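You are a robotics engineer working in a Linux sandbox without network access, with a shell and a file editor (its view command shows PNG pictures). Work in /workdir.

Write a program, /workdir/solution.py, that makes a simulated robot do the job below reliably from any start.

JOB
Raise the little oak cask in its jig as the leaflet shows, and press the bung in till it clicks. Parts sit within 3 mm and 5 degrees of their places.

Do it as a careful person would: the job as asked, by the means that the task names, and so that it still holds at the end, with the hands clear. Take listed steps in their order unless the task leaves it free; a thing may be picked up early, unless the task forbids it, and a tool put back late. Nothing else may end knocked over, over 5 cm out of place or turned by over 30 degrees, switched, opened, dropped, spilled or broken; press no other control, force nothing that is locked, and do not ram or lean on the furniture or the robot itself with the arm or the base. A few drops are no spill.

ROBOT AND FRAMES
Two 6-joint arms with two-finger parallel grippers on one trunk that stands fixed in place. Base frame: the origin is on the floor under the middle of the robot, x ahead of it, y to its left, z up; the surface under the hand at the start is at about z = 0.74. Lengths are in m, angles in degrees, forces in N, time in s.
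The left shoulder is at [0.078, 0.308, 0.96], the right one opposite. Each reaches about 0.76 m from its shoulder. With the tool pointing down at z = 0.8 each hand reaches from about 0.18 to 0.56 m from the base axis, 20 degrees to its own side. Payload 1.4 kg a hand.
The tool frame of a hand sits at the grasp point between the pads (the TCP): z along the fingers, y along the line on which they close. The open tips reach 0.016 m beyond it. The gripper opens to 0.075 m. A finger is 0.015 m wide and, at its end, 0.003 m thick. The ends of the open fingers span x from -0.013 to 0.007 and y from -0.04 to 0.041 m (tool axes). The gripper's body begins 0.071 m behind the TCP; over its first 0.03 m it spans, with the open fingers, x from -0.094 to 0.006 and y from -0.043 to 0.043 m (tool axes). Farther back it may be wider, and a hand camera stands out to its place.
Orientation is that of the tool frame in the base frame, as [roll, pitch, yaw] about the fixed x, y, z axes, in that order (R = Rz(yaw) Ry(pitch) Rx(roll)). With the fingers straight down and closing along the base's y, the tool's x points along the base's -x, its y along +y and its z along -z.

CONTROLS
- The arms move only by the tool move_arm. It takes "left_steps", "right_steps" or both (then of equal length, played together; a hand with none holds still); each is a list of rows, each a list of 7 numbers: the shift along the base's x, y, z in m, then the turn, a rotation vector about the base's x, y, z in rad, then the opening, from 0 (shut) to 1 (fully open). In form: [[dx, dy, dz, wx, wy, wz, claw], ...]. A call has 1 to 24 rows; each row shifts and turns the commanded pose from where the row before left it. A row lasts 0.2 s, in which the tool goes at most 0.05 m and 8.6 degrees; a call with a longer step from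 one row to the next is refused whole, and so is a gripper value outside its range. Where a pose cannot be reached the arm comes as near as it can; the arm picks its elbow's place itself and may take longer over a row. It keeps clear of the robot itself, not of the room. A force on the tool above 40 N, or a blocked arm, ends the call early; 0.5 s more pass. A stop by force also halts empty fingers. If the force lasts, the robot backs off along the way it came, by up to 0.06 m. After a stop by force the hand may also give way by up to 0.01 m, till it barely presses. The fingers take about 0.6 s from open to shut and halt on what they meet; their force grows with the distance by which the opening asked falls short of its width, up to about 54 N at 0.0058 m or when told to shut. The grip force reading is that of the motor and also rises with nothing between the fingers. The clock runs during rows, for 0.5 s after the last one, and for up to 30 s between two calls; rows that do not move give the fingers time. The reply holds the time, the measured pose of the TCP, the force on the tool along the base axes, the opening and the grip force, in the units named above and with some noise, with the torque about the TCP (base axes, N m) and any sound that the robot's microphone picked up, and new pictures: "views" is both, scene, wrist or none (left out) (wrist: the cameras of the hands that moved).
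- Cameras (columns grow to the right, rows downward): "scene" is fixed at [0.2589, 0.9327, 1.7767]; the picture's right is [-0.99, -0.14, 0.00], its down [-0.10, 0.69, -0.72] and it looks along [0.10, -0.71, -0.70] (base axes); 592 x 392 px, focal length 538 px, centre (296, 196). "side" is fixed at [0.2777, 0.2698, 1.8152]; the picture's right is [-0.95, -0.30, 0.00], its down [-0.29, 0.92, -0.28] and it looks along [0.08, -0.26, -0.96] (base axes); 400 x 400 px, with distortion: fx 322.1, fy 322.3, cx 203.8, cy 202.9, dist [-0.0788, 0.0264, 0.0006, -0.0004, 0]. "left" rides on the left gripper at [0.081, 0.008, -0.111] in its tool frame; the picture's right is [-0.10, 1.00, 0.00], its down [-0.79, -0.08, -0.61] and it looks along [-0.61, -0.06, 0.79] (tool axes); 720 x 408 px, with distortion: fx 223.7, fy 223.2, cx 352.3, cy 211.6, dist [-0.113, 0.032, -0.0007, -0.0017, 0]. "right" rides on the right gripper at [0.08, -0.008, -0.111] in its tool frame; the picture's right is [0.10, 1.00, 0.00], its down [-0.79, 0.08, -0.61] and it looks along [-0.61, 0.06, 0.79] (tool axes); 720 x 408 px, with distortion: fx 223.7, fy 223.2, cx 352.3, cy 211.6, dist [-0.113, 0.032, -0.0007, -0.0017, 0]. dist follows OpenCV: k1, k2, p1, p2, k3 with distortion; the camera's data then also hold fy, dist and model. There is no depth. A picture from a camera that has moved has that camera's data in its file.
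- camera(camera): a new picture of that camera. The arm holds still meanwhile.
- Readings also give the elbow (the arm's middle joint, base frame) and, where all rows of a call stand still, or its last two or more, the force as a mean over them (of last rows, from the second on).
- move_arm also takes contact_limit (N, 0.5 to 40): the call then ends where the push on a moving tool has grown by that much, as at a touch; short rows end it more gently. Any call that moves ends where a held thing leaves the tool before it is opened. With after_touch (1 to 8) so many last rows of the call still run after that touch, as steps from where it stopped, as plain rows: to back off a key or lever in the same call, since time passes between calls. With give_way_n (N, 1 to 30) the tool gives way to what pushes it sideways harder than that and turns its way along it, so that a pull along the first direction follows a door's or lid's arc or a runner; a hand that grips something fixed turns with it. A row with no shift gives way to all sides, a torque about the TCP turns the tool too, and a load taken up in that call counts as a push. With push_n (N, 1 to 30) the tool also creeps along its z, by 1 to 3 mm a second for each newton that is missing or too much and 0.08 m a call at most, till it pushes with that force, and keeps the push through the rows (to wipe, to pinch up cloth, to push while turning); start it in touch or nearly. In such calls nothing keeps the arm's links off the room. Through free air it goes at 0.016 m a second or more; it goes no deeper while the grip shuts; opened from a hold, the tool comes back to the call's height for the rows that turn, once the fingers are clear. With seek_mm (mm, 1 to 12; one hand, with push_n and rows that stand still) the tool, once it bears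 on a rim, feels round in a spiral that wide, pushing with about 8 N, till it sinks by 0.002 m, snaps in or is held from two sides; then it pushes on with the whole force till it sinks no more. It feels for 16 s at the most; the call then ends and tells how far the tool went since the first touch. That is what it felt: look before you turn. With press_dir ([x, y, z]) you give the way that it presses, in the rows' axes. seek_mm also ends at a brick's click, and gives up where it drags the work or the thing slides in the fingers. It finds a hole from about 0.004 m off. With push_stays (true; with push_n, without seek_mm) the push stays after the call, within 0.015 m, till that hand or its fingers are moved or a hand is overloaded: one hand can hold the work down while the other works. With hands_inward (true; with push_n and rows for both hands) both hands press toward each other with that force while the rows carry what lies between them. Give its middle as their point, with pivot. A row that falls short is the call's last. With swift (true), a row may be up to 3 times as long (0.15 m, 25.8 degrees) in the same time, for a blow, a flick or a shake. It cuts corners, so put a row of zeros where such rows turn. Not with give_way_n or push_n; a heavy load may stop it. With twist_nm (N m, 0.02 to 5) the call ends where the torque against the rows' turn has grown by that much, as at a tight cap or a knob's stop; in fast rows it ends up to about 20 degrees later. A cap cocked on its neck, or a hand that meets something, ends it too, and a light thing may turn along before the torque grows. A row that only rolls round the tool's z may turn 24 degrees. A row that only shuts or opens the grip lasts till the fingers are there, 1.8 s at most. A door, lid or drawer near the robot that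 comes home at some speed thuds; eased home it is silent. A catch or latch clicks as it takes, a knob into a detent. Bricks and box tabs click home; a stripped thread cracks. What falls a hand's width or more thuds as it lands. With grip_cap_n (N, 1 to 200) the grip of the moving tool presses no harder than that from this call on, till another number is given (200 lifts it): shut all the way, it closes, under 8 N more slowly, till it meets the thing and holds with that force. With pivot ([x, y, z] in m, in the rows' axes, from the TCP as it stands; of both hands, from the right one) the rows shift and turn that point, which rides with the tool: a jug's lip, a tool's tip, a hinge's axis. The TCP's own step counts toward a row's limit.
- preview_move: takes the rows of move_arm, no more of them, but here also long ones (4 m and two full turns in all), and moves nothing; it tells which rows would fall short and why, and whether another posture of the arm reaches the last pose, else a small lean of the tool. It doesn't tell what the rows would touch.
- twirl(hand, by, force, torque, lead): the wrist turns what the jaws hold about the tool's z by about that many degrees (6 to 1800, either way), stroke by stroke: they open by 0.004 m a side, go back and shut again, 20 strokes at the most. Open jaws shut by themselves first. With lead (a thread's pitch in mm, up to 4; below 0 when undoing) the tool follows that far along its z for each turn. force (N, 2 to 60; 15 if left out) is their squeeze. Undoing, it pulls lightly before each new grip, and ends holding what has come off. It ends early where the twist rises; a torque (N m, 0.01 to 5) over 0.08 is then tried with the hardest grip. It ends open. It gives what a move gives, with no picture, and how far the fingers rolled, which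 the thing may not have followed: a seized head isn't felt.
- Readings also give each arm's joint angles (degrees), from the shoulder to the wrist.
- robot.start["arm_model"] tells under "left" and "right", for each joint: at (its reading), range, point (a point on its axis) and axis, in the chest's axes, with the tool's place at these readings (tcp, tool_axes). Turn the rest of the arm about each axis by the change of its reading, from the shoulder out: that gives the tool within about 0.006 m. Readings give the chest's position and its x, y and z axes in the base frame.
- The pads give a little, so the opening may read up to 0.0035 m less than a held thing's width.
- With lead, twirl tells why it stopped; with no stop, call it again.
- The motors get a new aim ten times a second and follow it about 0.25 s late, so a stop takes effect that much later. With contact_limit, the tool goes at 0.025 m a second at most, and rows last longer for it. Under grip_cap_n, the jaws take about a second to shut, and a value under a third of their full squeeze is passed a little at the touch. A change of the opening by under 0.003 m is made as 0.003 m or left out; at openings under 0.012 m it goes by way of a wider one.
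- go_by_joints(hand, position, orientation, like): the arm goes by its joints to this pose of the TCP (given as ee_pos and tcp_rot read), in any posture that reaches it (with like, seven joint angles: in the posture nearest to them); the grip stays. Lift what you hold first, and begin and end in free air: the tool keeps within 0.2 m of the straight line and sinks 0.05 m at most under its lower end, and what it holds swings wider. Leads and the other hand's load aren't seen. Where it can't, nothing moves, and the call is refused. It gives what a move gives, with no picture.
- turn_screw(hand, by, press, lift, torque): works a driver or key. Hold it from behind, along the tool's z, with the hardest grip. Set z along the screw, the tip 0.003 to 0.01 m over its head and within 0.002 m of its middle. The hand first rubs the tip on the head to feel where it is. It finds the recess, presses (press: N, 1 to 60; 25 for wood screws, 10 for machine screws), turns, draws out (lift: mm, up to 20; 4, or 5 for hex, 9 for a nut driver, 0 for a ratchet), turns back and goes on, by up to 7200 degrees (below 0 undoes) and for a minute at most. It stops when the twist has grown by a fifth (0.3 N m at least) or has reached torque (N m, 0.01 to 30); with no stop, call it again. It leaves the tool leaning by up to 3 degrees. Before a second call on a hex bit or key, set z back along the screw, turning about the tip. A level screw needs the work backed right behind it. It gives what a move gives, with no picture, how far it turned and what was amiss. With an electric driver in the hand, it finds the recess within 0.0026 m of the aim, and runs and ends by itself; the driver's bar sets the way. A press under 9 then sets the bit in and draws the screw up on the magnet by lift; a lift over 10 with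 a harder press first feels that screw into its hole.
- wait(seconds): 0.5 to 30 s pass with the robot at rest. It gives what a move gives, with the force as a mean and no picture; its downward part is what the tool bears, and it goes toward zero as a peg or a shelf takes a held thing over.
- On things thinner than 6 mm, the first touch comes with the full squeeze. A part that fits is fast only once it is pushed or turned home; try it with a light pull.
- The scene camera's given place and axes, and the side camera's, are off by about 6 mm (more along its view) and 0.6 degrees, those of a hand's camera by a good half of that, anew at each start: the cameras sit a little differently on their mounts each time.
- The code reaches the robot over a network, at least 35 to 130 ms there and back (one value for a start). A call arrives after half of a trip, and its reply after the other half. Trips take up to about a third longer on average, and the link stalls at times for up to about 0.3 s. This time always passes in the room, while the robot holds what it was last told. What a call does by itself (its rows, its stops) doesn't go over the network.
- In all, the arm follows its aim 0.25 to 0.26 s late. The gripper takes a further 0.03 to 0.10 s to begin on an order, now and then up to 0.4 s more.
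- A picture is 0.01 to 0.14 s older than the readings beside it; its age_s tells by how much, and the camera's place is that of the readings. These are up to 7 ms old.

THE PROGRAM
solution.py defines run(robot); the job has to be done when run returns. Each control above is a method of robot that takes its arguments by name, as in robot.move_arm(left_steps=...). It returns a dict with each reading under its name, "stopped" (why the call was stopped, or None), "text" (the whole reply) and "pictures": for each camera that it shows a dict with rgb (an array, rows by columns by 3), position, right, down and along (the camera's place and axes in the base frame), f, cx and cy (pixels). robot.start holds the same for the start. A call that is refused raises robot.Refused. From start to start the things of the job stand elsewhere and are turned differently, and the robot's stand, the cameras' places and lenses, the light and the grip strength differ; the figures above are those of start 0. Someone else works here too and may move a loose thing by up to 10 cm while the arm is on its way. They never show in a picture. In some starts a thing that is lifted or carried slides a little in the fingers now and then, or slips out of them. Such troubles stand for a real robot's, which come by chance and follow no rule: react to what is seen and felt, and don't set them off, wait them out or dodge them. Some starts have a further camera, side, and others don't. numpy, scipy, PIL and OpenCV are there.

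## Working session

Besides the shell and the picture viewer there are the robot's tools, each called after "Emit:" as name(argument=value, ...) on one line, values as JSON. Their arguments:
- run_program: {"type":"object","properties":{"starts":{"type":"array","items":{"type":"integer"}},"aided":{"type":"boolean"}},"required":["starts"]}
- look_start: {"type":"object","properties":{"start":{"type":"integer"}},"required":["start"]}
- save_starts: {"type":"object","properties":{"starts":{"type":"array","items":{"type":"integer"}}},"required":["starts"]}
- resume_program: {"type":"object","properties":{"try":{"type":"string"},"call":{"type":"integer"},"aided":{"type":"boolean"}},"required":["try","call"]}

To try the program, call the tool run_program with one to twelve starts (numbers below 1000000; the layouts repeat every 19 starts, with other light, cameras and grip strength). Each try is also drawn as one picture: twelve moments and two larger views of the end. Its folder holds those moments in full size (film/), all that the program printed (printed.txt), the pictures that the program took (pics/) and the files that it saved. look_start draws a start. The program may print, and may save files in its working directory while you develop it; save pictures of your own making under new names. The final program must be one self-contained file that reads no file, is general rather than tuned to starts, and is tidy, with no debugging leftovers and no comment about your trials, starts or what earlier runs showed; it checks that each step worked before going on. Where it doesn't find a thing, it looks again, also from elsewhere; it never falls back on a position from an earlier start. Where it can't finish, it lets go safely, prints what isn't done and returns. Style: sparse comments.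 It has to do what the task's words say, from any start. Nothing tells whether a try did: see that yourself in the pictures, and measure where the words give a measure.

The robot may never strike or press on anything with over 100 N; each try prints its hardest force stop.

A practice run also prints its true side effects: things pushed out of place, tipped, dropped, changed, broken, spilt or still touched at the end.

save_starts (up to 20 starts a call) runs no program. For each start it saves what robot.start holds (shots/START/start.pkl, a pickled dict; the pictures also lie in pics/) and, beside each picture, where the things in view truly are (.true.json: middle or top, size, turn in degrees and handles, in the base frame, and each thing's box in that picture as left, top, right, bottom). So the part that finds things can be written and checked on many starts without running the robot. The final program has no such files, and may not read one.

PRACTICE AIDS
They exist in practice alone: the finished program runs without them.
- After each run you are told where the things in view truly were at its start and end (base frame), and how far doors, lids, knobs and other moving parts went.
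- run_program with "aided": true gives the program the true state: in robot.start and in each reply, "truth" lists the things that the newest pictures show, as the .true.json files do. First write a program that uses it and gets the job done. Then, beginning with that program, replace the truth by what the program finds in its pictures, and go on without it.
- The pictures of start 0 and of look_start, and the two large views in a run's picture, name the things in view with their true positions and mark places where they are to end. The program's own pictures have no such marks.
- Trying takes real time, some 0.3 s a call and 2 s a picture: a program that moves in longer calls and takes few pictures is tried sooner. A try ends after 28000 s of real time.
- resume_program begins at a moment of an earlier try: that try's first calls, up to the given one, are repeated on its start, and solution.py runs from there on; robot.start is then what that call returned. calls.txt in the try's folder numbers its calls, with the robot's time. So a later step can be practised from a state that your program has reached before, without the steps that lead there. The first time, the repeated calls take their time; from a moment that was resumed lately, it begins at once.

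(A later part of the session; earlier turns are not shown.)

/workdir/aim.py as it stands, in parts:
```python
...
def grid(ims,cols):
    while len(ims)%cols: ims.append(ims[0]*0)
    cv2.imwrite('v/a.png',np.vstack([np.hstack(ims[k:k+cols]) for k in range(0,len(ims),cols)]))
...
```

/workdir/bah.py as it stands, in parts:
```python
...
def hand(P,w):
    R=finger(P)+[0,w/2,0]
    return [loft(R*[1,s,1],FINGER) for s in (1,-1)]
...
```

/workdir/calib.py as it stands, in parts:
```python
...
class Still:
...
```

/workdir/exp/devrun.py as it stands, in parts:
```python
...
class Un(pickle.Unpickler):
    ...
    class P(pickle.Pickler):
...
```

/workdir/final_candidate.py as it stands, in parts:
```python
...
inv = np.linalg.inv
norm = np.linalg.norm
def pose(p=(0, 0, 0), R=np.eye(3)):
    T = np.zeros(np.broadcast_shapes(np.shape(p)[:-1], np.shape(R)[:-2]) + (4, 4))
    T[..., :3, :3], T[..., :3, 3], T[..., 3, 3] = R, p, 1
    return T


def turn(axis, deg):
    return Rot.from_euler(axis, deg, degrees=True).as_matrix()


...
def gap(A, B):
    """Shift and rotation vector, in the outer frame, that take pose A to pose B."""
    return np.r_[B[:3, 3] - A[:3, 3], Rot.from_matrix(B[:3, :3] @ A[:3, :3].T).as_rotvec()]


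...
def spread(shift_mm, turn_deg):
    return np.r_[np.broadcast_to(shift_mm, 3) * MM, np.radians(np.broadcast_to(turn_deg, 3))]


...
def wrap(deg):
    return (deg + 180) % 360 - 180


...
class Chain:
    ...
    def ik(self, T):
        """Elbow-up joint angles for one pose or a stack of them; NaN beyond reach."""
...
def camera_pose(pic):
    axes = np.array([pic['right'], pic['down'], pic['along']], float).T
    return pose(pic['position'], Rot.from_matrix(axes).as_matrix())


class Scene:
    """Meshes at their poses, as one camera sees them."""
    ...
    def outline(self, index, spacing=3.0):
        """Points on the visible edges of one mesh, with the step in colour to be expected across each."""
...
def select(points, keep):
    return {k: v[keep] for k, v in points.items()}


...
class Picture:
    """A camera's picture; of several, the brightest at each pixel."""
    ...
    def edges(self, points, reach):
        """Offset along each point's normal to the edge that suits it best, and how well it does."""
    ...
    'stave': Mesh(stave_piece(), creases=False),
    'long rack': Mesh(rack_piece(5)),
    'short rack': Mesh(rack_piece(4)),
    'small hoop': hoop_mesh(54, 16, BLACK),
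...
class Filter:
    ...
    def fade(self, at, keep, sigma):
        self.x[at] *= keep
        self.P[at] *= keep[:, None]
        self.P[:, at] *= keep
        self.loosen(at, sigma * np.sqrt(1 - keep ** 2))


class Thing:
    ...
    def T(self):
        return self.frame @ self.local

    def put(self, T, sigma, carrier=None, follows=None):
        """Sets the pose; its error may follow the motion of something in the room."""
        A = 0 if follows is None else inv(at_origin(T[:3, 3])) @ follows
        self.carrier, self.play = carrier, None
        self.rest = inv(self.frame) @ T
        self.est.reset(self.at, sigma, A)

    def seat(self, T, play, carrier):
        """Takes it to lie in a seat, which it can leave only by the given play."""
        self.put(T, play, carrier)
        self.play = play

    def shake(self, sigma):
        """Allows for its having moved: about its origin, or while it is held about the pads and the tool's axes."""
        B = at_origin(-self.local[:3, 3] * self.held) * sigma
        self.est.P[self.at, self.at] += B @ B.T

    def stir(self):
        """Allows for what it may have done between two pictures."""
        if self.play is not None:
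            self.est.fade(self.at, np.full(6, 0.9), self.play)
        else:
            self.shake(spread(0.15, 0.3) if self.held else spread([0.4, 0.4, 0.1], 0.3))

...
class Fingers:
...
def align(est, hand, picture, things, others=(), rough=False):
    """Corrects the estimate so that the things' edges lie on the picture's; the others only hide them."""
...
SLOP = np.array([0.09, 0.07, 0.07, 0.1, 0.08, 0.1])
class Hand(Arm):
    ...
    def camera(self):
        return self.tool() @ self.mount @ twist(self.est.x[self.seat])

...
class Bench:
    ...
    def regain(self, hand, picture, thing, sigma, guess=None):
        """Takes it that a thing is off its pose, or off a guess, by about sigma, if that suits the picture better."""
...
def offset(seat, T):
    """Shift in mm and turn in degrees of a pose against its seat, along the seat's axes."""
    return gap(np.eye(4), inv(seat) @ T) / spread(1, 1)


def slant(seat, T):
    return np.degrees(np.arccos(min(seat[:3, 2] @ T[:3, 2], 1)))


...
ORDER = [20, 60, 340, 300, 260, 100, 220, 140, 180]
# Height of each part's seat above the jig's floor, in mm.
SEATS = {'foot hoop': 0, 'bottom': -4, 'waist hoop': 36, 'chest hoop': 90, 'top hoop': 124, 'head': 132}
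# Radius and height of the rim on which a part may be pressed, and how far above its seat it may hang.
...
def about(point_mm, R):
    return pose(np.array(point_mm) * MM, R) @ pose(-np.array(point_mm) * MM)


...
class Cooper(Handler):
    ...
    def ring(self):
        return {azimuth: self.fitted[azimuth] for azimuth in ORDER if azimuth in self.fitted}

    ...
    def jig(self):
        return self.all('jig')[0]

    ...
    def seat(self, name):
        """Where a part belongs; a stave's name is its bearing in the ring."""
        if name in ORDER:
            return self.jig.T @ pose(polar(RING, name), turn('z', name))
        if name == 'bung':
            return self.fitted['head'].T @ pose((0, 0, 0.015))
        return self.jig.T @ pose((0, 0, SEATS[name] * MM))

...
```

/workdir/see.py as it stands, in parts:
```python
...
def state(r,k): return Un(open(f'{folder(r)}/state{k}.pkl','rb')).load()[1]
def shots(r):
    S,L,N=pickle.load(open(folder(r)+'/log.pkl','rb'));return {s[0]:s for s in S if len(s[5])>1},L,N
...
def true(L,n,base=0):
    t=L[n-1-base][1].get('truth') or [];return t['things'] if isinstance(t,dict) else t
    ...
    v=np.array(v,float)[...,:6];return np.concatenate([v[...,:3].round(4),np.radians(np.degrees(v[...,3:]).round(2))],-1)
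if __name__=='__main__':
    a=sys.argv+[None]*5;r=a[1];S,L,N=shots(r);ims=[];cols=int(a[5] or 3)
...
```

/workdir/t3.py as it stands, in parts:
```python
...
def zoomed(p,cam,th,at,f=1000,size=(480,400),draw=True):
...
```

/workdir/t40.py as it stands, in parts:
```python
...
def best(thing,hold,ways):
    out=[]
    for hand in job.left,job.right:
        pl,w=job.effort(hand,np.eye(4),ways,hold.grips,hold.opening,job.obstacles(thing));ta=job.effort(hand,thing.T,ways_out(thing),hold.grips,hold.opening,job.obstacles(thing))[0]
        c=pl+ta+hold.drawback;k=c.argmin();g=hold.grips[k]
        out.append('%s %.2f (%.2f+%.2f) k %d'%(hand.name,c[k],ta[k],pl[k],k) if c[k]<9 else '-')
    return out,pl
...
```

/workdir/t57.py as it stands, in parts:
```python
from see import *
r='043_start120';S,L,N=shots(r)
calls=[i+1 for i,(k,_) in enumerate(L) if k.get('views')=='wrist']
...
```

```bash
cd /workdir && cat > t58.py <<'E'
from see import *
np.set_printoptions(precision=1,suppress=True,linewidth=220)
job=state('043_start120',13);est=job.est;held0=None
job.things=[t for t in job.things if t.kind in('jig','long rack','short rack') or t.carrier]
last=job.fitted.pop(180);job.things.remove(last)
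ims=[]
for n in sys.argv[1:]:
    f=glob.glob(f'runs/042_start120/pics/{n}_*.png')[0];hand=job.left if 'left' in f else job.right
    p=pic(f);pc=Picture(p);hand.q=hand.motor=hand.chain.ik(camera_pose(p)@inv(hand.mount));hand.width=.0087 if hand is job.left else .028
    est.fade(hand.slop,np.zeros(6),SLOP*2);x,P=est.x.copy(),est.P.copy();best=None
    s=job.ring[140];oth=[t for t in job.things if t is not s]
    for t in job.fitted.values(): t.stir();t.shake(spread(.5,1))
    align(est,hand,pc,oth,[Fingers(hand),s]+([last] if 0 else []),True)
    x1,P1=est.x.copy(),est.P.copy()
    for lean in 0,-5,-10,-15,-20,-26:
        est.x,est.P=x1.copy(),P1.copy();s.put(job.seat(140)@about((0,0,8),turn('y',lean)),spread([1.5,1.5,3],[3,3,5]),job.jig)
        align(est,hand,pc,[s],oth+[Fingers(hand)],True)
        if best is None or s.seen>best[0]: best=s.seen,s.T,est.x.copy(),est.P.copy()
    est.x,est.P=best[2:];s.put(best[1],spread(.5,.5),job.jig);align(est,hand,pc,job.things,[Fingers(hand)])
    print(n,hand.name,'140:',offset(job.seat(140),s.T),'%.2f'%s.seen,'100:',offset(job.seat(100),job.ring[100].T),'220:',offset(job.seat(220),job.ring[220].T),'tool',offset(job.seat(180),hand.T)[:3])
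    print('      bottom',offset(job.seat('bottom'),job.fitted['bottom'].T),'%.2f'%job.fitted['bottom'].seen,job.fitted['bottom'].shown,'hoop',offset(job.seat('foot hoop'),job.fitted['foot hoop'].T)[:5],'%.2f'%job.fitted['foot hoop'].seen)
    im=zoomed(p,hand.camera(),[Still(t.mesh,t.T) for t in job.things],job.jig.T[:3,3]+(0,0,.07),520,(400,480));cv2.putText(im,n,(4,16),0,.6,(0,255,0),2);ims.append(im)
    est.x,est.P=x,P
grid(ims,4)
E
python3 t58.py 549 557 561 578 583 614 632 636
```

```text
549 right 140: [ 1.9 -0.2  2.2  1.1 -0.7  7.9] 0.86 100: [ 0.6  0.1  0.   0.3  0.2 -0.3] 220: [ 0.3  0.4  0.3  0.2 -0.1 -0. ] tool [ -9.6 -25.5 158.7]
      bottom [-0.3 -1.2 -0.2 -0.1 -0.5  0.6] 0.95 24 hoop [-0.4 -1.   0.   1.2  2. ] 0.92
557 right 140: [ 0.2 -0.   0.9  0.3 -0.6  2.7] 0.86 100: [ 0.5 -0.4  0.2  1.3  0.4  0.7] 220: [0.  0.4 0.4 0.2 0.1 0.1] tool [-11.4 -26.3 152.9]
      bottom [-0.1 -0.5 -0.  -0.  -0.4  0. ] 0.91 28 hoop [-0.4 -1.1 -0.   1.2  2. ] 0.96
561 right 140: [ 0.4  0.8 -0.2 -2.  -0.2  6.4] 0.99 100: [-0.4 -1.  -0.1 -0.4  0.2  1.2] 220: [0.1 0.7 0.3 0.4 0.  0. ] tool [-12.2 -26.8 177.7]
      bottom [-0.  -0.9 -0.1 -0.  -0.2  0.4] 0.89 29 hoop [-0.2 -0.1  0.   1.6  0.6] 0.89
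578 left 140: [ 2.2  1.1  1.3 -1.4 -2.3  7.5] 0.99 100: [ 0.6  0.   0.3 -0.3  0.3  0.9] 220: [ 0.2  0.9 -0.1  0.5 -0.   1.4] tool [ 28.7  -4.5 226.9]
      bottom [ 0.1 -0.3 -0.  -0.  -0.  -0.1] 0.00 1 hoop [-0.  -0.   0.   0.2  0.1] 0.00
583 left 140: [-0.2  0.6  2.5 -1.1 -1.8  7.4] 0.97 100: [ 0.6 -0.   0.3 -0.3  0.4  0.5] 220: [ 0.4  0.6 -0.1  0.5 -0.1  0.9] tool [ 28.3  -3.5 227.8]
      bottom [ 0.1 -0.3 -0.  -0.  -0.  -0.1] 0.00 0 hoop [-0.  -0.   0.   0.2  0.1] 0.00
614 right 140: [ -1.5   1.9   1.6  -0.9 -14.9   8.5] 0.99 100: [ 0.9  0.2 -0.1 -0.4  0.  -0.4] 220: [ 0.3  0.1  0.3 -0.1  0.7  0.2] tool [  1.3 -33.1 179.4]
      bottom [ 0.4 -0.5  0.  -0.2 -0.2  0.3] 1.00 22 hoop [-0.8  0.7 -0.   0.2  1.1] 0.67
632 right 140: [-0.5  2.  -1.  -1.1  0.4  8.7] 0.91 100: [ 0.9  0.3 -0.1 -0.4 -0.  -0.1] 220: [ 0.4  0.1  0.3 -0.2  0.6  0.8] tool [ -0.  -32.4 182.4]
      bottom [ 0.5 -0.5  0.  -0.2 -0.3  0.6] 1.00 50 hoop [-0.9  0.5 -0.   0.2  1. ] 0.60
636 left 140: [  4.2   3.1   4.    0.4 -15.2   7.3] 0.86 100: [ 0.7 -0.2  0.2 -0.   0.4 -0.8] 220: [ 0.1  1.  -0.   0.2  0.9  1.1] tool [ 26.5  -2.3 223.4]
      bottom [ 0.1 -0.3 -0.  -0.  -0.  -0.1] 0.00 0 hoop [-0.  -0.   0.   0.2  0.1] 0.00
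```

View /workdir/v/a.png

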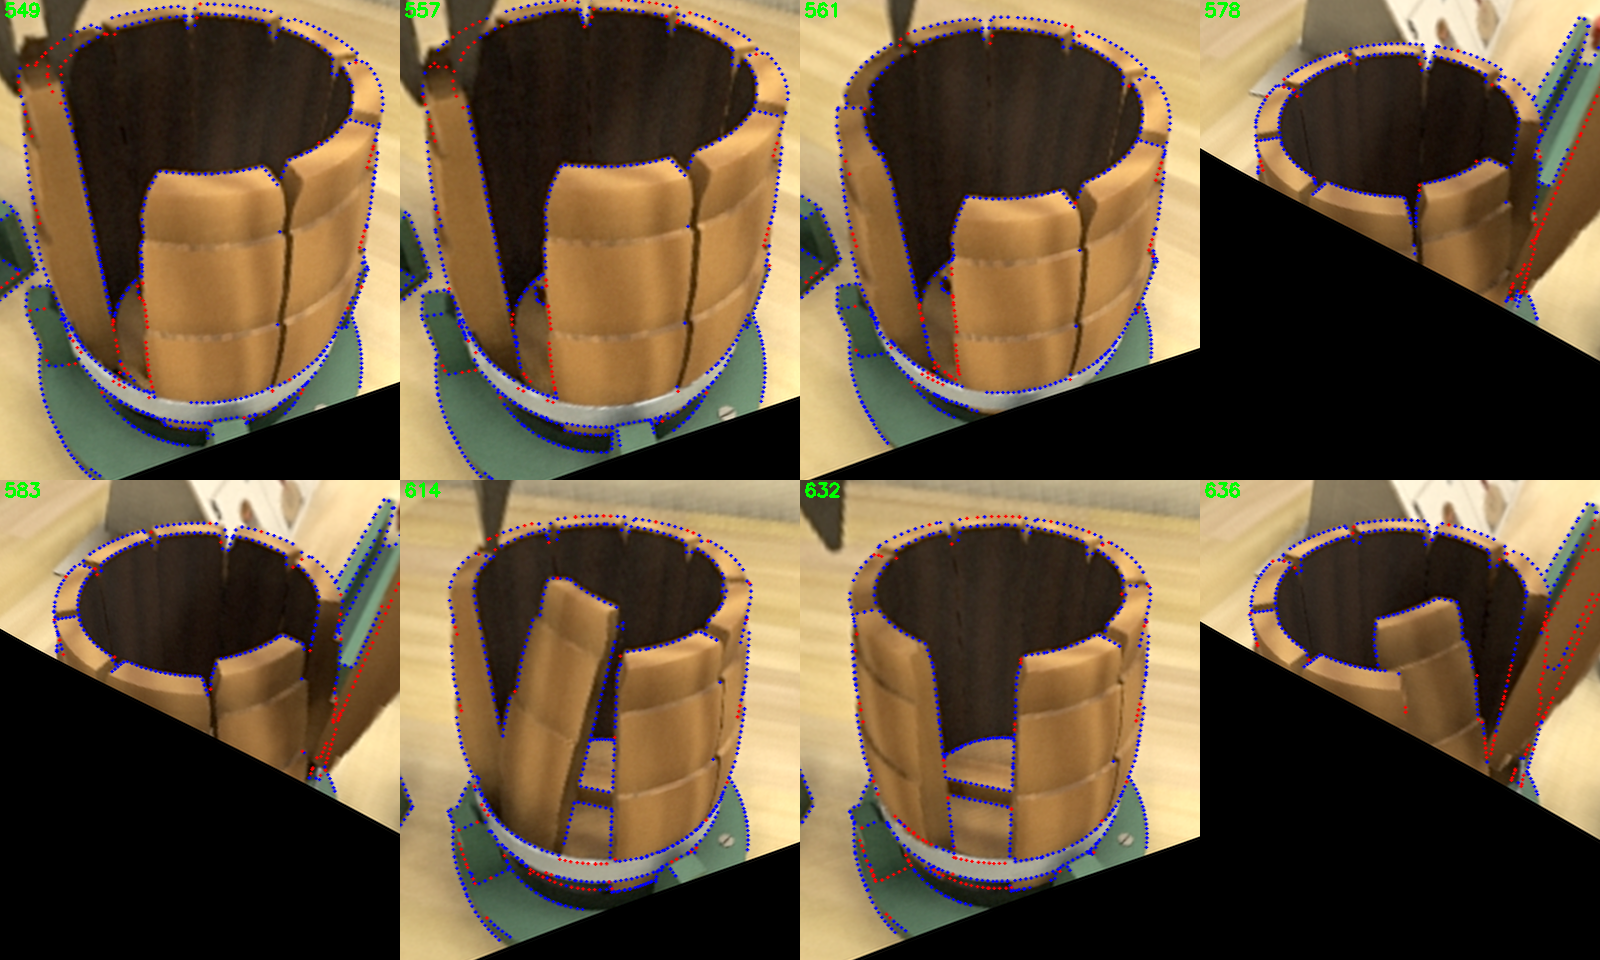

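```bash
cd /workdir && cat src/d_mesh.py | sed -n 60,237p
```

```text
    for i in range(n if ring else n - 1):
        for k in range(m):
            a, b = i * m + k, i * m + (k + 1) % m
            c, d = (i + 1) % n * m + (k + 1) % m, (i + 1) % n * m + k
            F += [(a, b, c), (a, c, d)]
            S += [stuff[k]] * 2
    if not ring:
        for a, b, c in ears(rings[0]):
            F += [(a, c, b), tuple((n - 1) * m + np.array([a, b, c]))]
            S += [stuff[0]] * 2
    V, F = rings.reshape(-1, 3), np.array(F)
    if np.linalg.det(V[F] - V.mean(0)).sum() < 0:
        F = F[:, ::-1]
    return V, F, np.array(S)


def lathe(profile, stuff, n=48):
    a = np.arange(n) * 2 * np.pi / n
    return loft([[(r * np.cos(t), r * np.sin(t), z) for r, z in profile] for t in a], stuff, ring=True)


def moved(piece, T):
    return apply(T, piece[0]), piece[1], piece[2]


class Lens:
    def __init__(self, pic):
        self.f = np.array([pic['f'], pic.get('fy', pic['f'])])
        self.c = np.array([pic['cx'], pic['cy']])
        self.k = np.array(pic.get('dist', [0] * 5), float)
        self.size = np.array(pic['rgb'].shape[1::-1])

    def pixels(self, X):
        z = np.maximum(X[..., 2], 1e-3)
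        x, y = X[..., 0] / z, X[..., 1] / z
        k1, k2, p1, p2, k3 = self.k
        r = x * x + y * y
        g = 1 + r * (k1 + r * (k2 + r * k3))
        return np.stack([x * g + 2 * p1 * x * y + p2 * (r + 2 * x * x),
                         y * g + 2 * p2 * x * y + p1 * (r + 2 * y * y)], -1) * self.f + self.c

    def rays(self, uv):
        uv = np.array(uv, float).reshape(-1, 1, 2)
        K = np.array([[self.f[0], 0, self.c[0]], [0, self.f[1], self.c[1]], [0, 0, 1]])
        n = cv2.undistortPointsIter(uv, K, self.k, None, None, (1, 25, 0)) if len(uv) else uv
        return np.c_[n.reshape(-1, 2), np.ones(len(n))]

    def inside(self, uv, margin):
        return np.all((uv > margin) & (uv < self.size - 1 - margin), -1)


def camera_pose(pic):
    axes = np.array([pic['right'], pic['down'], pic['along']], float).T
    return pose(pic['position'], Rot.from_matrix(axes).as_matrix())


class Scene:
    """Meshes at their poses, as one camera sees them."""

    def __init__(self, lens, camera, placed):
        self.lens, self.camera, self.placed, self.front = lens, camera, [], []
        faces = []
        for mesh, T in placed:
            C = inv(camera) @ T
            front = np.einsum('ij,ij->i', mesh.N, inv(C)[:3, 3] - mesh.V[mesh.F[:, 0]]) > 0
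            P = apply(C, mesh.V)[mesh.F]
            keep = front & (P[..., 2].min(1) > 0.008) & (np.abs(np.linalg.det(P)) > 1e-15)
            faces.append((P[keep], mesh.stuff[keep], mesh.N[keep] @ T[2, :3]))
            self.placed.append((mesh, C))
            self.front.append(front)
        P, stuff, up = map(np.concatenate, zip(*faces))
        self.stuff, self.up = np.r_[stuff, TABLE], np.r_[up, 1]
        flat = (P[..., :2] / P[..., 2:]).astype('f4')
        self.low, self.high = flat.min(1), flat.max(1)
        self.solve = inv(P.transpose(0, 2, 1))

    def cast(self, rays):
        """Depth at which each ray (z = 1) first meets a face, and that face; -1 is the background."""
        depth, face = np.full(len(rays), np.inf), np.full(len(rays), -1)
        order = np.argsort(rays[:, 0])
        for part in np.array_split(order, len(order) // 150 + 1) if len(order) else []:
            xy = rays[part, :2].astype('f4')
            near = np.flatnonzero(((self.high >= xy.min(0)) & (self.low <= xy.max(0))).all(1))
            (x, y), lo, hi = xy.T[:, :, None], self.low[near], self.high[near]
            i, j = np.nonzero((x >= lo[:, 0]) & (x <= hi[:, 0]) & (y >= lo[:, 1]) & (y <= hi[:, 1]))
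            i, j = part[i], near[j]
            w = np.einsum('nij,nj->ni', self.solve[j], rays[i])
            hit = w.min(1) >= 0
            z = 1 / w[hit].sum(1)
            far_first = np.argsort(-z)
            i = i[hit][far_first]
            depth[i], face[i] = z[far_first], j[hit][far_first]
        return depth, face

    def outline(self, index, spacing=3.0):
        """Points on the visible edges of one mesh, with the step in colour to be expected across each."""
        mesh, C = self.placed[index]
        front = self.front[index][mesh.EF]
        edges = np.flatnonzero((front[:, 0] != front[:, 1]) | (front.all(1) & mesh.drawn))
        ends = apply(C, mesh.V[mesh.E[edges]])
        uv = self.lens.pixels(ends)
        ok = (ends[..., 2].min(1) > 0.015) & self.lens.inside(uv, -80).all(1)
        edges, uv = edges[ok], uv[ok]
        length = np.r_[0, np.cumsum(norm(uv[:, 1] - uv[:, 0], axis=1))]
        at = np.arange(spacing / 2, length[-1], spacing)
        k = np.searchsorted(length, at) - 1
        t = ((at - length[k]) / (length[k + 1] - length[k]))[:, None]
        a, b = mesh.V[mesh.E[edges[k]].T]
        X = a + (b - a) * t
        P = apply(C, X)
        uv = self.lens.pixels(P)
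        d = self.lens.pixels(apply(C, X + (b - a) * 0.01)) - uv
        normal = d[:, ::-1] * [1, -1] / (norm(d, axis=1)[:, None] + 1e-12)
        ok = self.lens.inside(uv, 4)
        ok[ok] = self.cast(P[ok] / P[ok, 2:])[0] > P[ok, 2] - 4e-4
        rise = apply(self.camera, P)[:, 2] - self.camera[2, 3]
        high = self.camera[2, 3] + rise - TABLE_Z > -0.07 * rise / norm(P, axis=1)
        out = select(dict(X=X, uv=uv, normal=normal, high=high), ok)
        beside = out['uv'][:, None] + out['normal'][:, None] * np.array([[-2.6], [-0.7], [0.7], [2.6]])
        face = self.cast(self.lens.rays(beside))[1].reshape(-1, 4)
        stuff = self.stuff[face]
        shade = SHADE[stuff] * (np.maximum(self.up[face], -0.2)[..., None] - 1)
        backdrop = ((stuff == TABLE) & out['high'][:, None])[..., None]
        colours = np.array([COLOUR[stuff] + shade * dim + backdrop * behind
                            for dim, behind in zip((1, 0.2, 0.6, 1, 0.2), BACKDROPS)])
        steps = np.einsum('k,vnkc->nvc', [-0.8, -0.2, 0.2, 0.8], colours)
        share = np.einsum('nkc,nc->nk', np.diff(colours[0], axis=1), steps[:, 0])
        rival = np.abs(share[:, ::2]).max(1)
        steps = steps @ CONTRAST.T
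        out['step'], out['lone'], out['border'] = steps[:, 0], share[:, 1] > 2 * rival, stuff[:, 1] != stuff[:, 2]
        mirrored = steps[:, :1] * np.where((stuff == BLACK).any(1)[:, None, None], (1, 0, 0), 1)
        steps = np.concatenate([steps, mirrored], 1)
        out['steps'] = np.where(norm(steps, axis=2, keepdims=True) > 0.7, steps, steps[:, :1])
        clear = (share[:, 1] > 0.8 * rival) & (norm(out['step'], axis=1) > 0.7)
        return select(out, clear & (stuff != HIDDEN).all(1))


def select(points, keep):
    return {k: v[keep] for k, v in points.items()}


def sample(image, uv):
    uv = uv.astype('f4')
    return cv2.remap(image, uv[..., 0], uv[..., 1], cv2.INTER_LINEAR, borderMode=cv2.BORDER_REPLICATE)


def likeness(seen, expected):
    """How well steps in colour match the expected ones, from 0 to 1."""
    size = norm(expected, axis=-1)
    along = (seen * expected).sum(-1) / size
    astray = np.sqrt(np.maximum((seen * seen).sum(-1) - along ** 2, 0))
    return np.clip((along - 0.6 * astray) / (0.6 * size), 0, 1)


class Picture:
    """A camera's picture; of several, the brightest at each pixel."""

    def __init__(self, *pics):
        self.lens = Lens(pics[0])
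        self.rgb = np.max([cv2.GaussianBlur(pic['rgb'].astype('f4'), (0, 0), 0.6) for pic in pics], 0)
        self.tone = np.log(self.rgb + 12) @ CONTRAST.T.astype('f4')

    def edges(self, points, reach):
        """Offset along each point's normal to the edge that suits it best, and how well it does."""
        offsets = np.arange(-np.ceil(reach) - 2, np.ceil(reach) + 2.1, 0.5)
        n = points['normal'][:, None]
        uv = points['uv'][:, None] + n * offsets[:, None]
        rgb = sum(sample(self.rgb, uv + n[..., ::-1] * [s, -s]) for s in (-1, 0, 1)) / 3
        tone = np.log(rgb + 12) @ CONTRAST.T
        suits = likeness((tone[:, 8:] - tone[:, :-8])[:, None], points['steps'][:, :, None]).max(1)
        slope = rgb[:, 2:] - rgb[:, :-2]
        step = rgb[:, 8:] - rgb[:, :-8]
        step /= norm(step, axis=2, keepdims=True) + 1e-6
        a, b, c = ((slope[:, k:slope.shape[1] - 6 + k] * step).sum(2) for k in (2, 3, 4))
        merit = ((b >= a) & (b > c)) * suits * np.sqrt(np.maximum(b, 0)) * np.exp(-(offsets[4:-4] / reach) ** 2)
        k = np.arange(len(merit)), merit.argmax(1)
        fine = 0.25 * (a[k] - c[k]) / np.minimum(a[k] - 2 * b[k] + c[k], -1e-6)
        return offsets[4:-4][k[1]] + np.clip(fine, -0.5, 0.5), suits[k] * (merit[k] > 0)
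```

```bash
cd /workdir && awk '/STEP 11/{f=1} /STEP 13/{f=0} f' runs/043_start120/notes.txt | cut -c1-200; cat > t59.py <<'E'
from see import *
np.set_printoptions(precision=1,suppress=True,linewidth=220)
job=state('043_start120',13);est=job.est
S,L,N=shots('043_start120');st={n[2]:n[0] for n in N if n[1]=='STEP'}
loc=[inv(S[n][3])@t[1] for n in sorted(S) if st[12]<n<st[13] for t in S[n][5] if t[4]][3]
job.things=[t for t in job.things if t.kind in('jig','long rack','short rack') or t.carrier]
last=job.fitted.pop(180)
ims=[]
for n in sys.argv[1:]:
    f=glob.glob(f'runs/042_start120/pics/{n}_*.png')[0];hand=job.left
    p=pic(f);pc=Picture(p);hand.q=hand.motor=hand.chain.ik(camera_pose(p)@inv(hand.mount));hand.width=.0087
    est.fade(hand.slop,np.zeros(6),SLOP*2);x,P=est.x.copy(),est.P.copy();best=None
    last.put(hand.T@loc,np.zeros(6),hand)
    s=job.ring[140];oth=[t for t in job.things if t not in(s,last)]
    for t in job.fitted.values(): t.stir();t.shake(spread(.5,1))
    align(est,hand,pc,oth,[Fingers(hand),s,last],True)
    x1,P1=est.x.copy(),est.P.copy()
    for roll in -12,-8,-4,0,4,8,12:
        est.x,est.P=x1.copy(),P1.copy();last.put(hand.T@pose(R=turn('y',roll))@loc,np.zeros(6),hand);last.shake(spread([3,.7,3],[2,3,2]))
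        align(est,hand,pc,[last],oth+[Fingers(hand)],True)
        if last.seen>.7:print('   ',roll,offset(job.seat(180),last.T),'%.2f'%last.seen)
        if best is None or last.seen>best[0]: best=last.seen,last.T,est.x.copy(),est.P.copy()
    est.x,est.P=best[2:];last.put(best[1],spread(.1,.1),hand)
    print(n,offset(job.seat(180),last.T),best[0],gap(np.eye(4),inv(last.local))/spread(1,1))
    im=zoomed(p,hand.camera(),[Still(t.mesh,t.T) for t in job.things],last.T[:3,3]+(0,0,.05),520,(400,480));cv2.putText(im,n,(4,16),0,.6,(0,255,0),2);ims.append(im)
    est.x,est.P=x,P
grid(ims,4)
E
python3 t59.py 578 583 585 636
```

```text
497 STEP 11 (140,) 123
497 plan 0.3726 right stave [ 507.2 -250.4] lean 29 [0.  1.5 0. ]
507 grip stave [-0.1  0.   0.8 -0.   0.   0. ] 0.0086
509 held stave 0.8927 124 0.0086 [ -0.6   3.9 145.5 112.1 109.9 -28.7]
510 way [0.] [-0.4  0.   0. ] [-0.3 -0.   3.7] [ 0.  0. 11.] [68.5 64.6 53.3]
512 held stave 0.8725 103 0.0086 [ -0.8   3.5 145.6 112.6 109.2 -28.1]
523 stair 21 [-0.3  0.7  0.4 -0.2 -0.4  0.2] 0.8948
527 stair 13 [ 0.3  0.1  1.4  0.2 -0.7  0.2] 0.8971
536 stair 6 [-0.7  0.   2.1  0.5 -0.7  0.7] 0.9341
536 floor [-0.3 -0.1] [-0.3 -0.5  0.2] [ 0.4 -1.  -4. ] 0.9465
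540 let go stave 0.9319 83 [ 0.4 -0.1 -0.  -0.4  1.1 -0.2]
540 STEP 12 (180,) 130
540 plan 0.1985 left stave [508.2 145.2] lean 44 [ 0.  -1.5  0. ]
551 grip stave [ 1.1 -0.   0.1  0.  -0.1 -0. ] 0.0086
553 held stave 0.8761 134 0.0086 [  -0.7   -2.6  143.4 -102.4  100.1   40.2]
554 way [0.] [0.  0.3 0. ] [0.  1.3 0. ] [0. 4. 0.] [0. 6. 0.] [52.3 51.9 53.1 56.7]
556 held stave 0.8966 164 0.0086 [  -0.5   -2.2  143.3 -102.6  100.2   39.9]
559 stair 0 [ 0.6  0.8 -0.4  0.6 -0.3 -0.7] 0.9475
561 stair 0 [ 1.3 -0.1 -1.1  0.1 -0.3 -0.2] 0.8455
573 stair 21 [ 0.6 -0.1 -1.3 -0.   0.7  0.2] 0.8953
576 stair 13 [-0.7  1.  -0.   0.1  0.6 -0.1] 0.8997
580 stair 6 [-0.9  0.5  1.2 -0.1  0.7 -0.7] 0.9077
580 floor [0.2 0.2] [-0.  -0.1  0. ] [ 0.1 -0.4 -4. ] 0
584 let go stave 0.9127 70 [-0.3  0.2 -0.   0.2  1.5  0.4]
    -12 [14.3  2.2 84.3  2.9  6.  -0.4] 0.95
    -8 [14.2  1.6 83.8  2.1  6.  -0.4] 0.95
    -4 [14.3  1.4 83.3  1.4  6.  -0.9] 0.92
    0 [14.   0.1 83.8  0.9  6.1 -0.4] 0.96
    4 [14.   0.1 83.1  0.2  6.1 -0.8] 0.95
    8 [14.  -1.1 84.  -0.5  6.2 -0.4] 0.96
    12 [14.  -2.  84.6 -1.3  6.2 -0.1] 0.95
578 [14.  -1.1 84.  -0.5  6.2 -0.4] 0.9640107635027028 [  -0.6   -4.6  143.7 -102.2   99.3   40.1]
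    -12 [14.9  5.2 84.3  3.5  5.6  0.5] 0.98
    -8 [14.6  2.8 84.2  2.   5.7  0.7] 0.93
    -4 [14.6  2.3 84.2  1.3  5.7  0.6] 0.97
    0 [14.6  2.3 84.   0.9  5.7  0.4] 0.98
    4 [14.7  2.2 84.   0.7  5.7  0.4] 0.98
    8 [14.7  1.9 84.2  0.2  5.7  0.5] 0.97
    12 [14.6  1.7 84.2 -0.1  5.7  0.6] 0.95
583 [14.6  2.3 84.   0.9  5.7  0.4] 0.9795648882941165 [  -0.7   -3.4  144.5 -103.1   99.6   39.3]
    -12 [ 9.4  8.  56.6  4.7  2.6  2.5] 0.79
    -8 [ 8.9  5.2 56.4  3.5  3.   2.1] 0.83
    -4 [ 8.7  3.5 56.5  2.5  3.1  2.1] 0.81
    0 [ 8.1 -0.1 56.3  0.7  3.4  1.9] 0.81
    4 [ 8.1 -0.1 56.3  0.5  3.4  1.9] 0.83
    8 [ 7.3 -3.7 56.2 -1.3  3.7  2.4] 0.79
    12 [ 8.2 -0.3 55.9 -0.5  3.3  1.9] 0.80
585 [ 8.1 -0.1 56.3  0.5  3.4  1.9] 0.8336928404401183 [  -0.7   -2.4  144.2 -103.1   99.7   38.9]
    -12 [ 2.5  4.2 81.1  3.5  9.8  1. ] 0.80
    -8 [ 2.4  3.6 80.9  3.1  9.9  1. ] 0.79
    -4 [ 2.8  2.3 80.7  1.3  9.7  0.1] 0.85
    0 [ 2.7  1.1 80.7  0.3  9.8  0.2] 0.84
    4 [ 2.7  0.1 80.7 -0.4  9.8  0.3] 0.83
    8 [ 2.6 -1.  80.8 -1.2  9.8  0.6] 0.80
    12 [ 2.5 -2.3 80.9 -1.9  9.9  1. ] 0.79
636 [ 2.8  2.3 80.7  1.3  9.7  0.1] 0.8483433090081286 [  -0.7   -1.3  144.9 -103.9   98.    39.1]
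```

View /workdir/v/a.png

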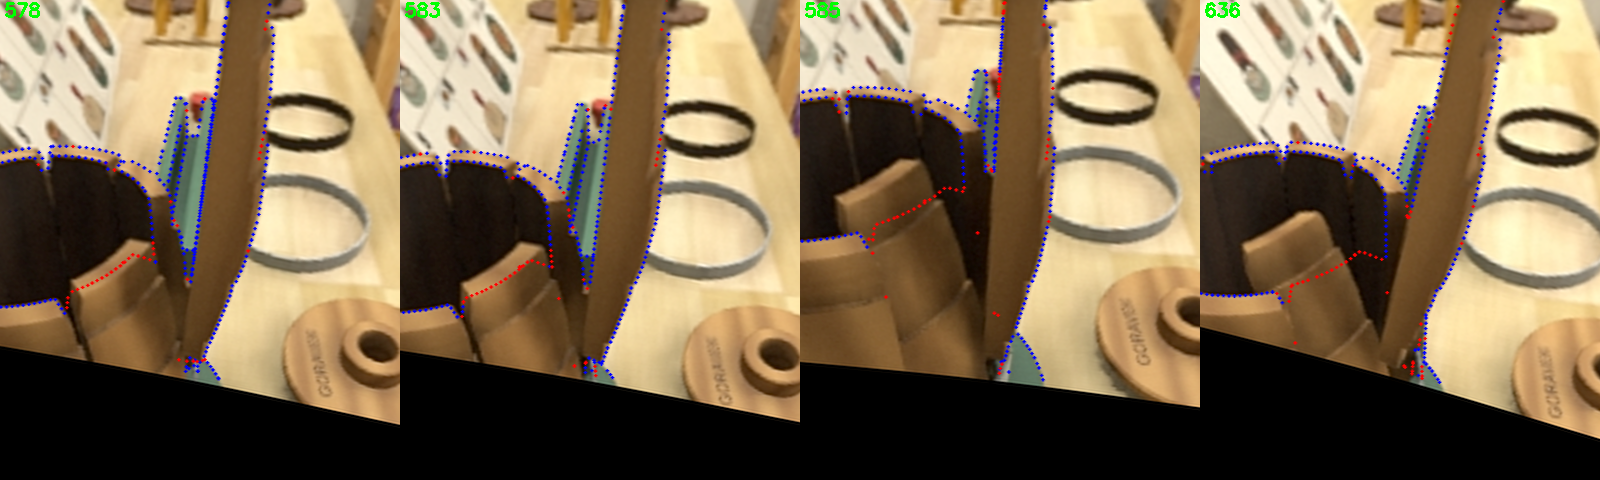

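```bash
cd /workdir && cat > t60.py <<'E'
from see import *
np.set_printoptions(precision=2,suppress=True,linewidth=220)
def crest(pc,cam,placed,i):
    o=Scene(pc.lens,cam,placed).outline(i);o=select(o,o['X'][:,2]>.138)
    if len(o['X'])<4: return np.nan,len(o['X'])
    d,s=pc.edges(o,2);m=np.minimum(2*s,1)*(abs(d)<1.3);return np.average(m,weights=o['border']+.1),len(d)
if __name__=='__main__':
  job=state('043_start120',13);est=job.est
  job.things=[t for t in job.things if t.kind in('jig','long rack','short rack') or t.carrier];ims=[]
  for n in sys.argv[1:]:
    f=glob.glob(f'runs/042_start120/pics/{n}_*.png')[0];hand=job.left if 'left' in f else job.right
    p=pic(f);pc=Picture(p);hand.q=hand.motor=hand.chain.ik(camera_pose(p)@inv(hand.mount));hand.width=.028
    est.fade(hand.slop,np.zeros(6),SLOP*2);x,P=est.x.copy(),est.P.copy()
    for t in job.fitted.values(): t.stir()
    align(est,hand,pc,job.things,[Fingers(hand)],True)
    for a in 180,140:
        if job.ring[a].seen<.65: job.regain(hand,pc,job.ring[a],spread(2,3))
    placed=[(t.mesh,t.T) for t in job.things+[Fingers(hand)]]
    print(n,' '.join('%d:%.2f/%.2f(%d)'%(a,t.seen,*crest(pc,hand.camera(),placed,job.things.index(t))) for a,t in job.ring.items()),offset(job.seat(180),job.ring[180].T))
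    im=zoomed(p,hand.camera(),[Still(t.mesh,t.T) for t in job.things],job.jig.T[:3,3]+(0,0,.09),520,(400,440));cv2.putText(im,n,(4,16),0,.6,(0,255,0),2);ims.append(im)
    est.x,est.P=x,P
  grid(ims,4)
E
echo 'def note(*a): pass' > /dev/null; python3 t60.py 989 991 993 1012 2>&1 | tail -8
cat > t61.py <<'E'
from see import *
np.set_printoptions(precision=2,suppress=True,linewidth=220)
C=np.array([.5415,-.05]);rows=[]
for r in sys.argv[1:]:
  for d in sorted(glob.glob(f'runs/{r}_*')):
    try: S,L,N=shots(d[5:])
    except Exception as e: continue
    st={n[2]:n[0] for n in N if n[1]=='STEP'}
    if 13 not in st or 0 not in st: continue
    for k in range(4,13):
      az=ORDER[k-4]
      for n in sorted(S):
        if st[k]<=n<st[k+1]:
            s=S[n];h=[t for t in s[5] if t[4]]
            if not h or norm(h[0][1][:2,3]-C)>.09: continue
            for t in s[5]:
                if t[0]=='stave' and not t[4] and norm(t[1][:2,3]-C)<.07:
                    a=np.degrees(np.arctan2(*(t[1][:2,3]-C)[::-1]))
                    if abs(abs(wrap(a-az))-40)<15: rows.append((az,round((a-20)/40)*40%360+20,t[2],t[3],h[0][1][2,3]*1000-756,d[5:],n))
import collections
g=collections.defaultdict(list)
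for r in rows: g[r[:2]].append(r)
for k,v in g.items():
    a=np.array([r[2:5] for r in v]);m=a[:,1]>15
    print(k,len(v),'shown',np.percentile(a[:,1],[5,50,95]),'seen(shown>15)',np.percentile(a[m,0],[0,1,5,50]) if m.any() else '',[(r[5],r[6],round(r[2],2),r[3],round(r[4])) for r in v if r[3]>15 and r[2]<.5][:5])
E
python3 t61.py 029 030 036 038 043
```

```text
989 20:0.81/0.81(21) 60:0.90/0.88(17) 340:0.83/0.81(16) 300:0.49/0.83(6) 260:0.89/0.97(16) 100:0.95/1.00(13) 220:0.97/1.00(13) 140:0.58/0.10(20) 180:0.47/0.04(17) [-0.36  0.34 -0.   -0.04  1.38  0.74]
991 20:0.90/0.89(12) 60:0.90/0.92(11) 340:0.79/0.77(13) 300:0.77/0.83(12) 260:1.00/1.00(10) 100:0.91/1.00(7) 220:0.92/0.99(10) 140:0.65/0.17(10) 180:0.56/0.03(10) [-0.58  0.28  0.01  0.17  1.16  0.66]
993 20:0.64/0.63(17) 60:0.89/0.86(14) 340:0.65/0.75(16) 300:0.82/0.92(12) 260:1.00/1.00(14) 100:0.95/0.99(7) 220:0.99/0.99(13) 140:0.54/0.06(13) 180:0.56/0.08(13) [-0.33  0.31  0.    0.03  1.28  0.75]
regained stave 0.45296728978275147 0.6087485834788917 [ 0.05 -0.05 -0.08 -5.02  0.04 -3.56]
1012 20:0.85/0.83(24) 60:0.92/0.95(20) 340:0.97/0.96(25) 300:0.96/0.96(24) 260:0.63/0.18(19) 100:0.58/0.38(20) 220:0.29/0.07(19) 140:0.42/0.00(14) 180:0.61/0.01(13) [-0.69  0.38 -0.08  5.18  1.06 -2.88]
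(60, 20) 418 shown [36. 46. 66.] seen(shown>15) [0.33 0.84 0.91 0.98] [('043_start123', 253, np.float64(0.33), 47, 61)]
(340, 20) 403 shown [ 4.   9.  47.9] seen(shown>15) [0.01 0.04 0.06 0.24] [('029_start21', 245, np.float64(0.44), 34, 59), ('029_start21', 247, np.float64(0.14), 49, 25), ('029_start21', 252, np.float64(0.24), 48, 22), ('029_start21', 254, np.float64(0.19), 48, 22), ('029_start21', 255, np.float64(0.2), 46, 23)]
(300, 340) 410 shown [ 2.  5. 17.] seen(shown>15) [0.22 0.25 0.33 0.77] [('036_start106', 309, np.float64(0.35), 22, 23), ('036_start34', 295, np.float64(0.42), 23, 22), ('036_start34', 301, np.float64(0.35), 19, 20), ('036_start34', 302, np.float64(0.42), 18, 21), ('036_start34', 305, np.float64(0.44), 23, 14)]
(260, 300) 435 shown [ 8.  22.  60.3] seen(shown>15) [0.41 0.51 0.68 0.89] [('029_start34', 345, np.float64(0.41), 52, 22), ('036_start37', 378, np.float64(0.48), 56, 54)]
(100, 60) 408 shown [ 8. 16. 50.] seen(shown>15) [0.06 0.22 0.42 0.87] [('029_start19', 397, np.float64(0.39), 52, 60), ('029_start20', 373, np.float64(0.27), 51, 63), ('029_start24', 368, np.float64(0.45), 20, 13), ('029_start24', 369, np.float64(0.34), 28, 13), ('029_start25', 410, np.float64(0.43), 49, 59)]
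(220, 260) 415 shown [ 8.7 18.  55. ] seen(shown>15) [0.08 0.12 0.5  0.92] [('029_start25', 456, np.float64(0.16), 35, 58), ('029_start36', 400, np.float64(0.13), 25, 59), ('030_start22', 420, np.float64(0.34), 58, 60), ('030_start29', 481, np.float64(0.33), 26, 66), ('030_start30', 449, np.float64(0.16), 19, 59)]
(140, 100) 398 shown [ 7.   14.   47.15] seen(shown>15) [0.05 0.09 0.33 0.85] [('029_start20', 467, np.float64(0.05), 23, 59), ('029_start37', 515, np.float64(0.1), 18, 62), ('030_start29', 536, np.float64(0.39), 33, 23), ('030_start29', 540, np.float64(0.48), 50, 20), ('030_start29', 544, np.float64(0.34), 39, 21)]
(180, 140) 631 shown [25. 42. 53.] seen(shown>15) [0.21 0.73 0.82 0.94] [('030_start36', 478, np.float64(0.21), 30, 84), ('036_start21', 609, np.float64(0.33), 32, 82)]
(180, 220) 631 shown [16. 27. 53.] seen(shown>15) [0.08 0.13 0.57 0.82] [('029_start19', 525, np.float64(0.14), 66, 83), ('029_start21', 507, np.float64(0.13), 63, 87), ('029_start21', 531, np.float64(0.49), 37, 22), ('029_start36', 486, np.float64(0.11), 54, 85), ('030_start22', 517, np.float64(0.21), 58, 82)]
```

View /workdir/v/a.png

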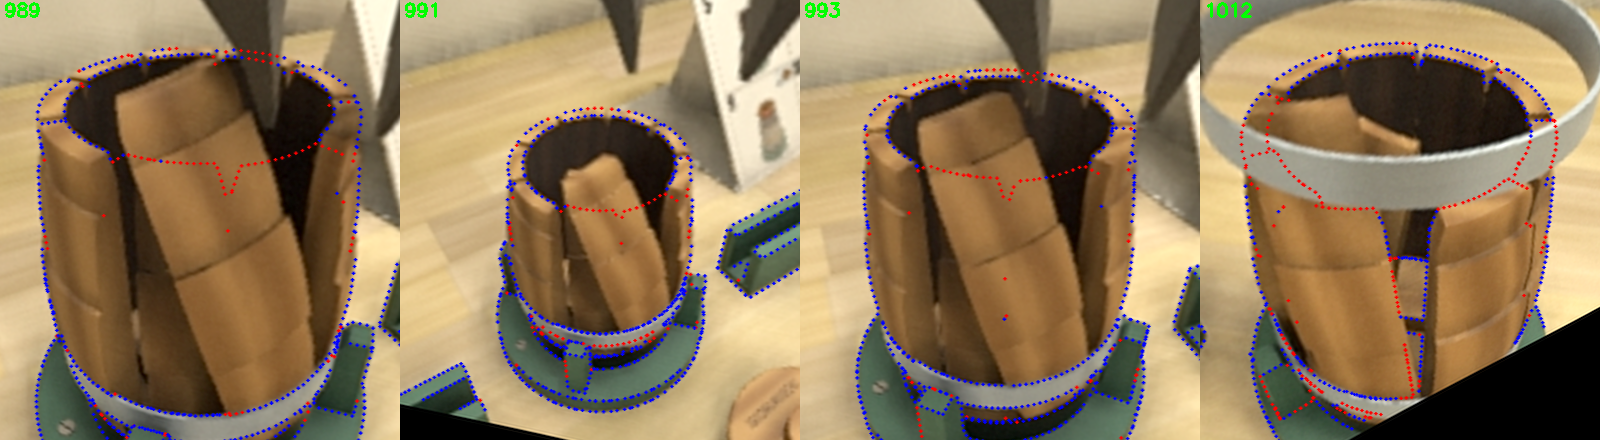

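```bash
cd /workdir && cat > t62.py <<'E'
from see import *
np.set_printoptions(precision=1,suppress=True,linewidth=220)
C=np.array([.5415,-.05]);rows=[]
for r in sys.argv[1:]:
  for d in sorted(glob.glob(f'runs/{r}_*')):
    try: S,L,N=shots(d[5:])
    except Exception as e: continue
    st={n[2]:n[0] for n in N if n[1]=='STEP'}
    if 13 not in st or 0 not in st: continue
    out=[]
    for k in range(4,13):
        v=[x['centre'] for n in sorted(S) if st[k]<=n<st[k+1] for x in true(L,n) if 'large' in x['name'] and norm(np.array(x['centre'][:2])-C)<.02]
        v=(np.array(v)-(*C,.799))*1000;out.append(v[norm(v,axis=1).argmax()] if len(v) else np.zeros(3))
    out=np.array(out);rows.append(out)
    if norm(out,axis=1).max()>1.7: print(d[5:],' '.join('%.1f,%.0f,%.0f'%tuple(o) for o in out))
print(len(rows))
E
python3 t62.py 028 029 030 036 038 043; ls runs/042_start116/pics/*.png | sed 's/.*\///;s/.png//;s/_left/L/;s/_right/R/' | sort -n | tr '\n' ' ' | cut -c1-1300
```

```text
000L 000R 000_scene 000_side 003R 006R 009R 011R 014R 017R 020L 022L 025L 027L 030L 032L 038R 041R 043R 052R 058R 062R 064R 067R 070R 073R 074R 083R 088R 091R 093R 095R 099R 101R 107R 111R 113R 114R 122R 124R 129R 133L 135L 137L 143L 148L 150L 155L 157L 158L 167L 175L 180L 183L 186L 188L 191L 196L 202L 204L 208L 216L 217L 225L 226L 235L 239L 244R 246R 248R 250R 256R 260R 262R 270R 275R 277R 278R 280R 281R 285R 290R 292R 294R 296R 302R 306R 308R 315R 316R 319R 320R 323R 327R 331R 333R 335R 340R 345R 347R 352R 353R 357R 358R 362R 367R 370L 372L 374L 379L 384L 386L 394L 398L 400L 404L 405L 408L 412L 416R 418R 421R 426R 430R 432R 435R 436R 440R 441R 449R 453R 456L 458L 460L 466L 470L 472L 480L 489L 491L 492L 494L 495L 503L 507L 510R 512R 515R 517R 522R 525R 527R 530R 532R 533R 538R 539R 548R 552R 555L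 557L 559L 564L 567L 568L 572L 574L 576L 578L 586L 592L 600L 601L 610L 611L 619L 623L 626R 628R 630R 632R 637R 642R 643R 644R 646R 651R 659R 660R 668R 676R 677R 686R 694R 698R 700R 702R 704R 709R 713R 714R 715R 717R 723R 725R 726R 732R 734R 735R 743R 746R 747R 753R 761R 762R 768R 772R 774R 776R 778R 783R 786R 788R 790R 791R 793R 797R 800R 802R 804R 806R 811R 815R 816R 821R 822R 825R 828R 834R 843R 848R Traceback (most recent call last):
  File "/workdir/t62.py", line 13, in <module>
    v=(np.array(v)-(*C,.799))*1000;out.append(v[norm(v,axis=1).argmax()] if len(v) else np.zeros(3))
       ~~~~~~~~~~~^~~~~~~~~~
ValueError: operands could not be broadcast together with shapes (0,) (3,) 
```

```bash
cd /workdir && sed -i 's/v=(np.array(v)-/v=(np.array(v).reshape(-1,3)-/' t62.py && python3 t62.py 029 030 036 038 043; cat > t63.py <<'E'
from see import *
import builtins;builtins.note=lambda *a:None
np.set_printoptions(precision=1,suppress=True,linewidth=220)
ims=[]
for k,n in zip(range(4,15),[191,239,285,327,367,412,453,507,552,623,698]):
    job=state('043_start116',k);est=job.est
    job.things=[t for t in job.things if t.kind in('jig','long rack','short rack') or t.carrier]
    f=glob.glob(f'runs/042_start116/pics/{n}_*.png')[0];hand=job.left if 'left' in f else job.right
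    p=pic(f);pc=Picture(p);hand.q=hand.motor=hand.chain.ik(camera_pose(p)@inv(hand.mount));hand.width=.028
    est.fade(hand.slop,np.zeros(6),SLOP*2);w=job.fitted['waist hoop']
    for t in job.fitted.values(): t.stir()
    align(est,hand,pc,job.things,[Fingers(hand)],True)
    for _ in range(2): w.shake(spread(1.5,2));align(est,hand,pc,job.things,[Fingers(hand)])
    o=offset(job.seat('waist hoop'),w.T);print(k,n,o[:3],slant(job.jig.T,w.T).round(1),round(w.seen,2),w.shown)
    im=zoomed(p,hand.camera(),[Still(t.mesh,t.T) for t in job.things],job.jig.T[:3,3]+(0,0,.04),700,(400,330),draw=False);cv2.putText(im,str(n),(4,16),0,.6,(0,255,0),2);ims.append(im)
grid(ims,4)
E
python3 t63.py
```

```text
029_start19 -1.5,-1,0 -1.5,-1,0 -1.5,0,0 0.5,0,0 0.5,0,0 0.5,0,0 0.5,0,0 0.5,0,0 0.5,0,0
030_start32 -0.5,-2,0 -0.5,-1,0 -0.5,-1,0 -0.5,-1,0 -0.5,-1,0 -0.5,-1,0 -0.5,0,0 -0.5,0,0 -0.5,0,0
030_start33 -1.5,-1,0 0.5,0,0 0.5,0,0 0.5,0,0 0.5,0,0 0.5,0,0 0.5,0,0 0.5,0,0 0.5,0,0
030_start55 -0.5,-2,0 -0.5,-2,0 -0.5,-2,0 -0.5,-2,0 -0.5,-2,0 -0.5,-2,0 -0.5,-2,0 -0.5,-2,0 -1.5,-1,0
036_start101 -0.5,-2,0 -0.5,-2,0 -0.5,-2,0 -0.5,-2,0 -0.5,-2,0 -0.5,-2,0 -0.5,-2,0 -0.5,-2,0 0.5,-1,0
038_start102 -0.5,-2,0 0.5,-1,0 0.5,-1,0 0.5,0,0 0.5,-1,0 0.5,-1,0 0.5,-1,0 0.5,-1,0 0.5,0,0
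038_start18 -0.5,1,-2 -0.5,1,-2 -0.5,1,-2 -0.5,1,-2 -0.5,1,-2 -0.5,1,-2 -0.5,1,-2 -0.5,1,-2 -0.5,1,-2
043_start119 -0.5,-2,0 0.5,-1,0 0.5,-1,0 0.5,-1,0 0.5,-1,0 0.5,-1,0 0.5,-1,0 0.5,-1,0 0.5,-1,0
49
4 191 [-0.3  0.   0.1] 0.0 0.0 0
5 239 [-0.2 -0.8 -0.5] 2.2 0.9 157
6 285 [-0.6 -0.4 -0.2] 1.9 0.94 173
7 327 [ 0.1 -2.7  0.2] 1.7 0.88 129
8 367 [-0.8 -3.   0.4] 2.5 0.92 198
9 412 [-0.7 -2.   0.2] 1.4 0.83 34
10 453 [-1.3 -1.4  0.7] 1.9 0.94 51
11 507 [-1.6 -0.5  0.9] 0.6 0.99 36
12 552 [-0.9 -2.3  0.4] 2.0 0.94 91
13 623 [-0.2  0.8 -0.4] 0.8 1.0 12
14 698 [-1.  -2.  -0.3] 1.2 1.0 40/workdir/zv.py:5: RuntimeWarning: invalid value encountered in divide
  m=L.pixels(X).astype('f4');im=cv2.remap(p['rgb'],m[...,0],m[...,1],cv2.INTER_LANCZOS4)[...,::-1].astype('f4');im=(255*(im/np.percentile(im,99.5)).clip(0,1)**.8).astype('u1')
/workdir/zv.py:5: RuntimeWarning: invalid value encountered in cast
  m=L.pixels(X).astype('f4');im=cv2.remap(p['rgb'],m[...,0],m[...,1],cv2.INTER_LANCZOS4)[...,::-1].astype('f4');im=(255*(im/np.percentile(im,99.5)).clip(0,1)**.8).astype('u1')
```

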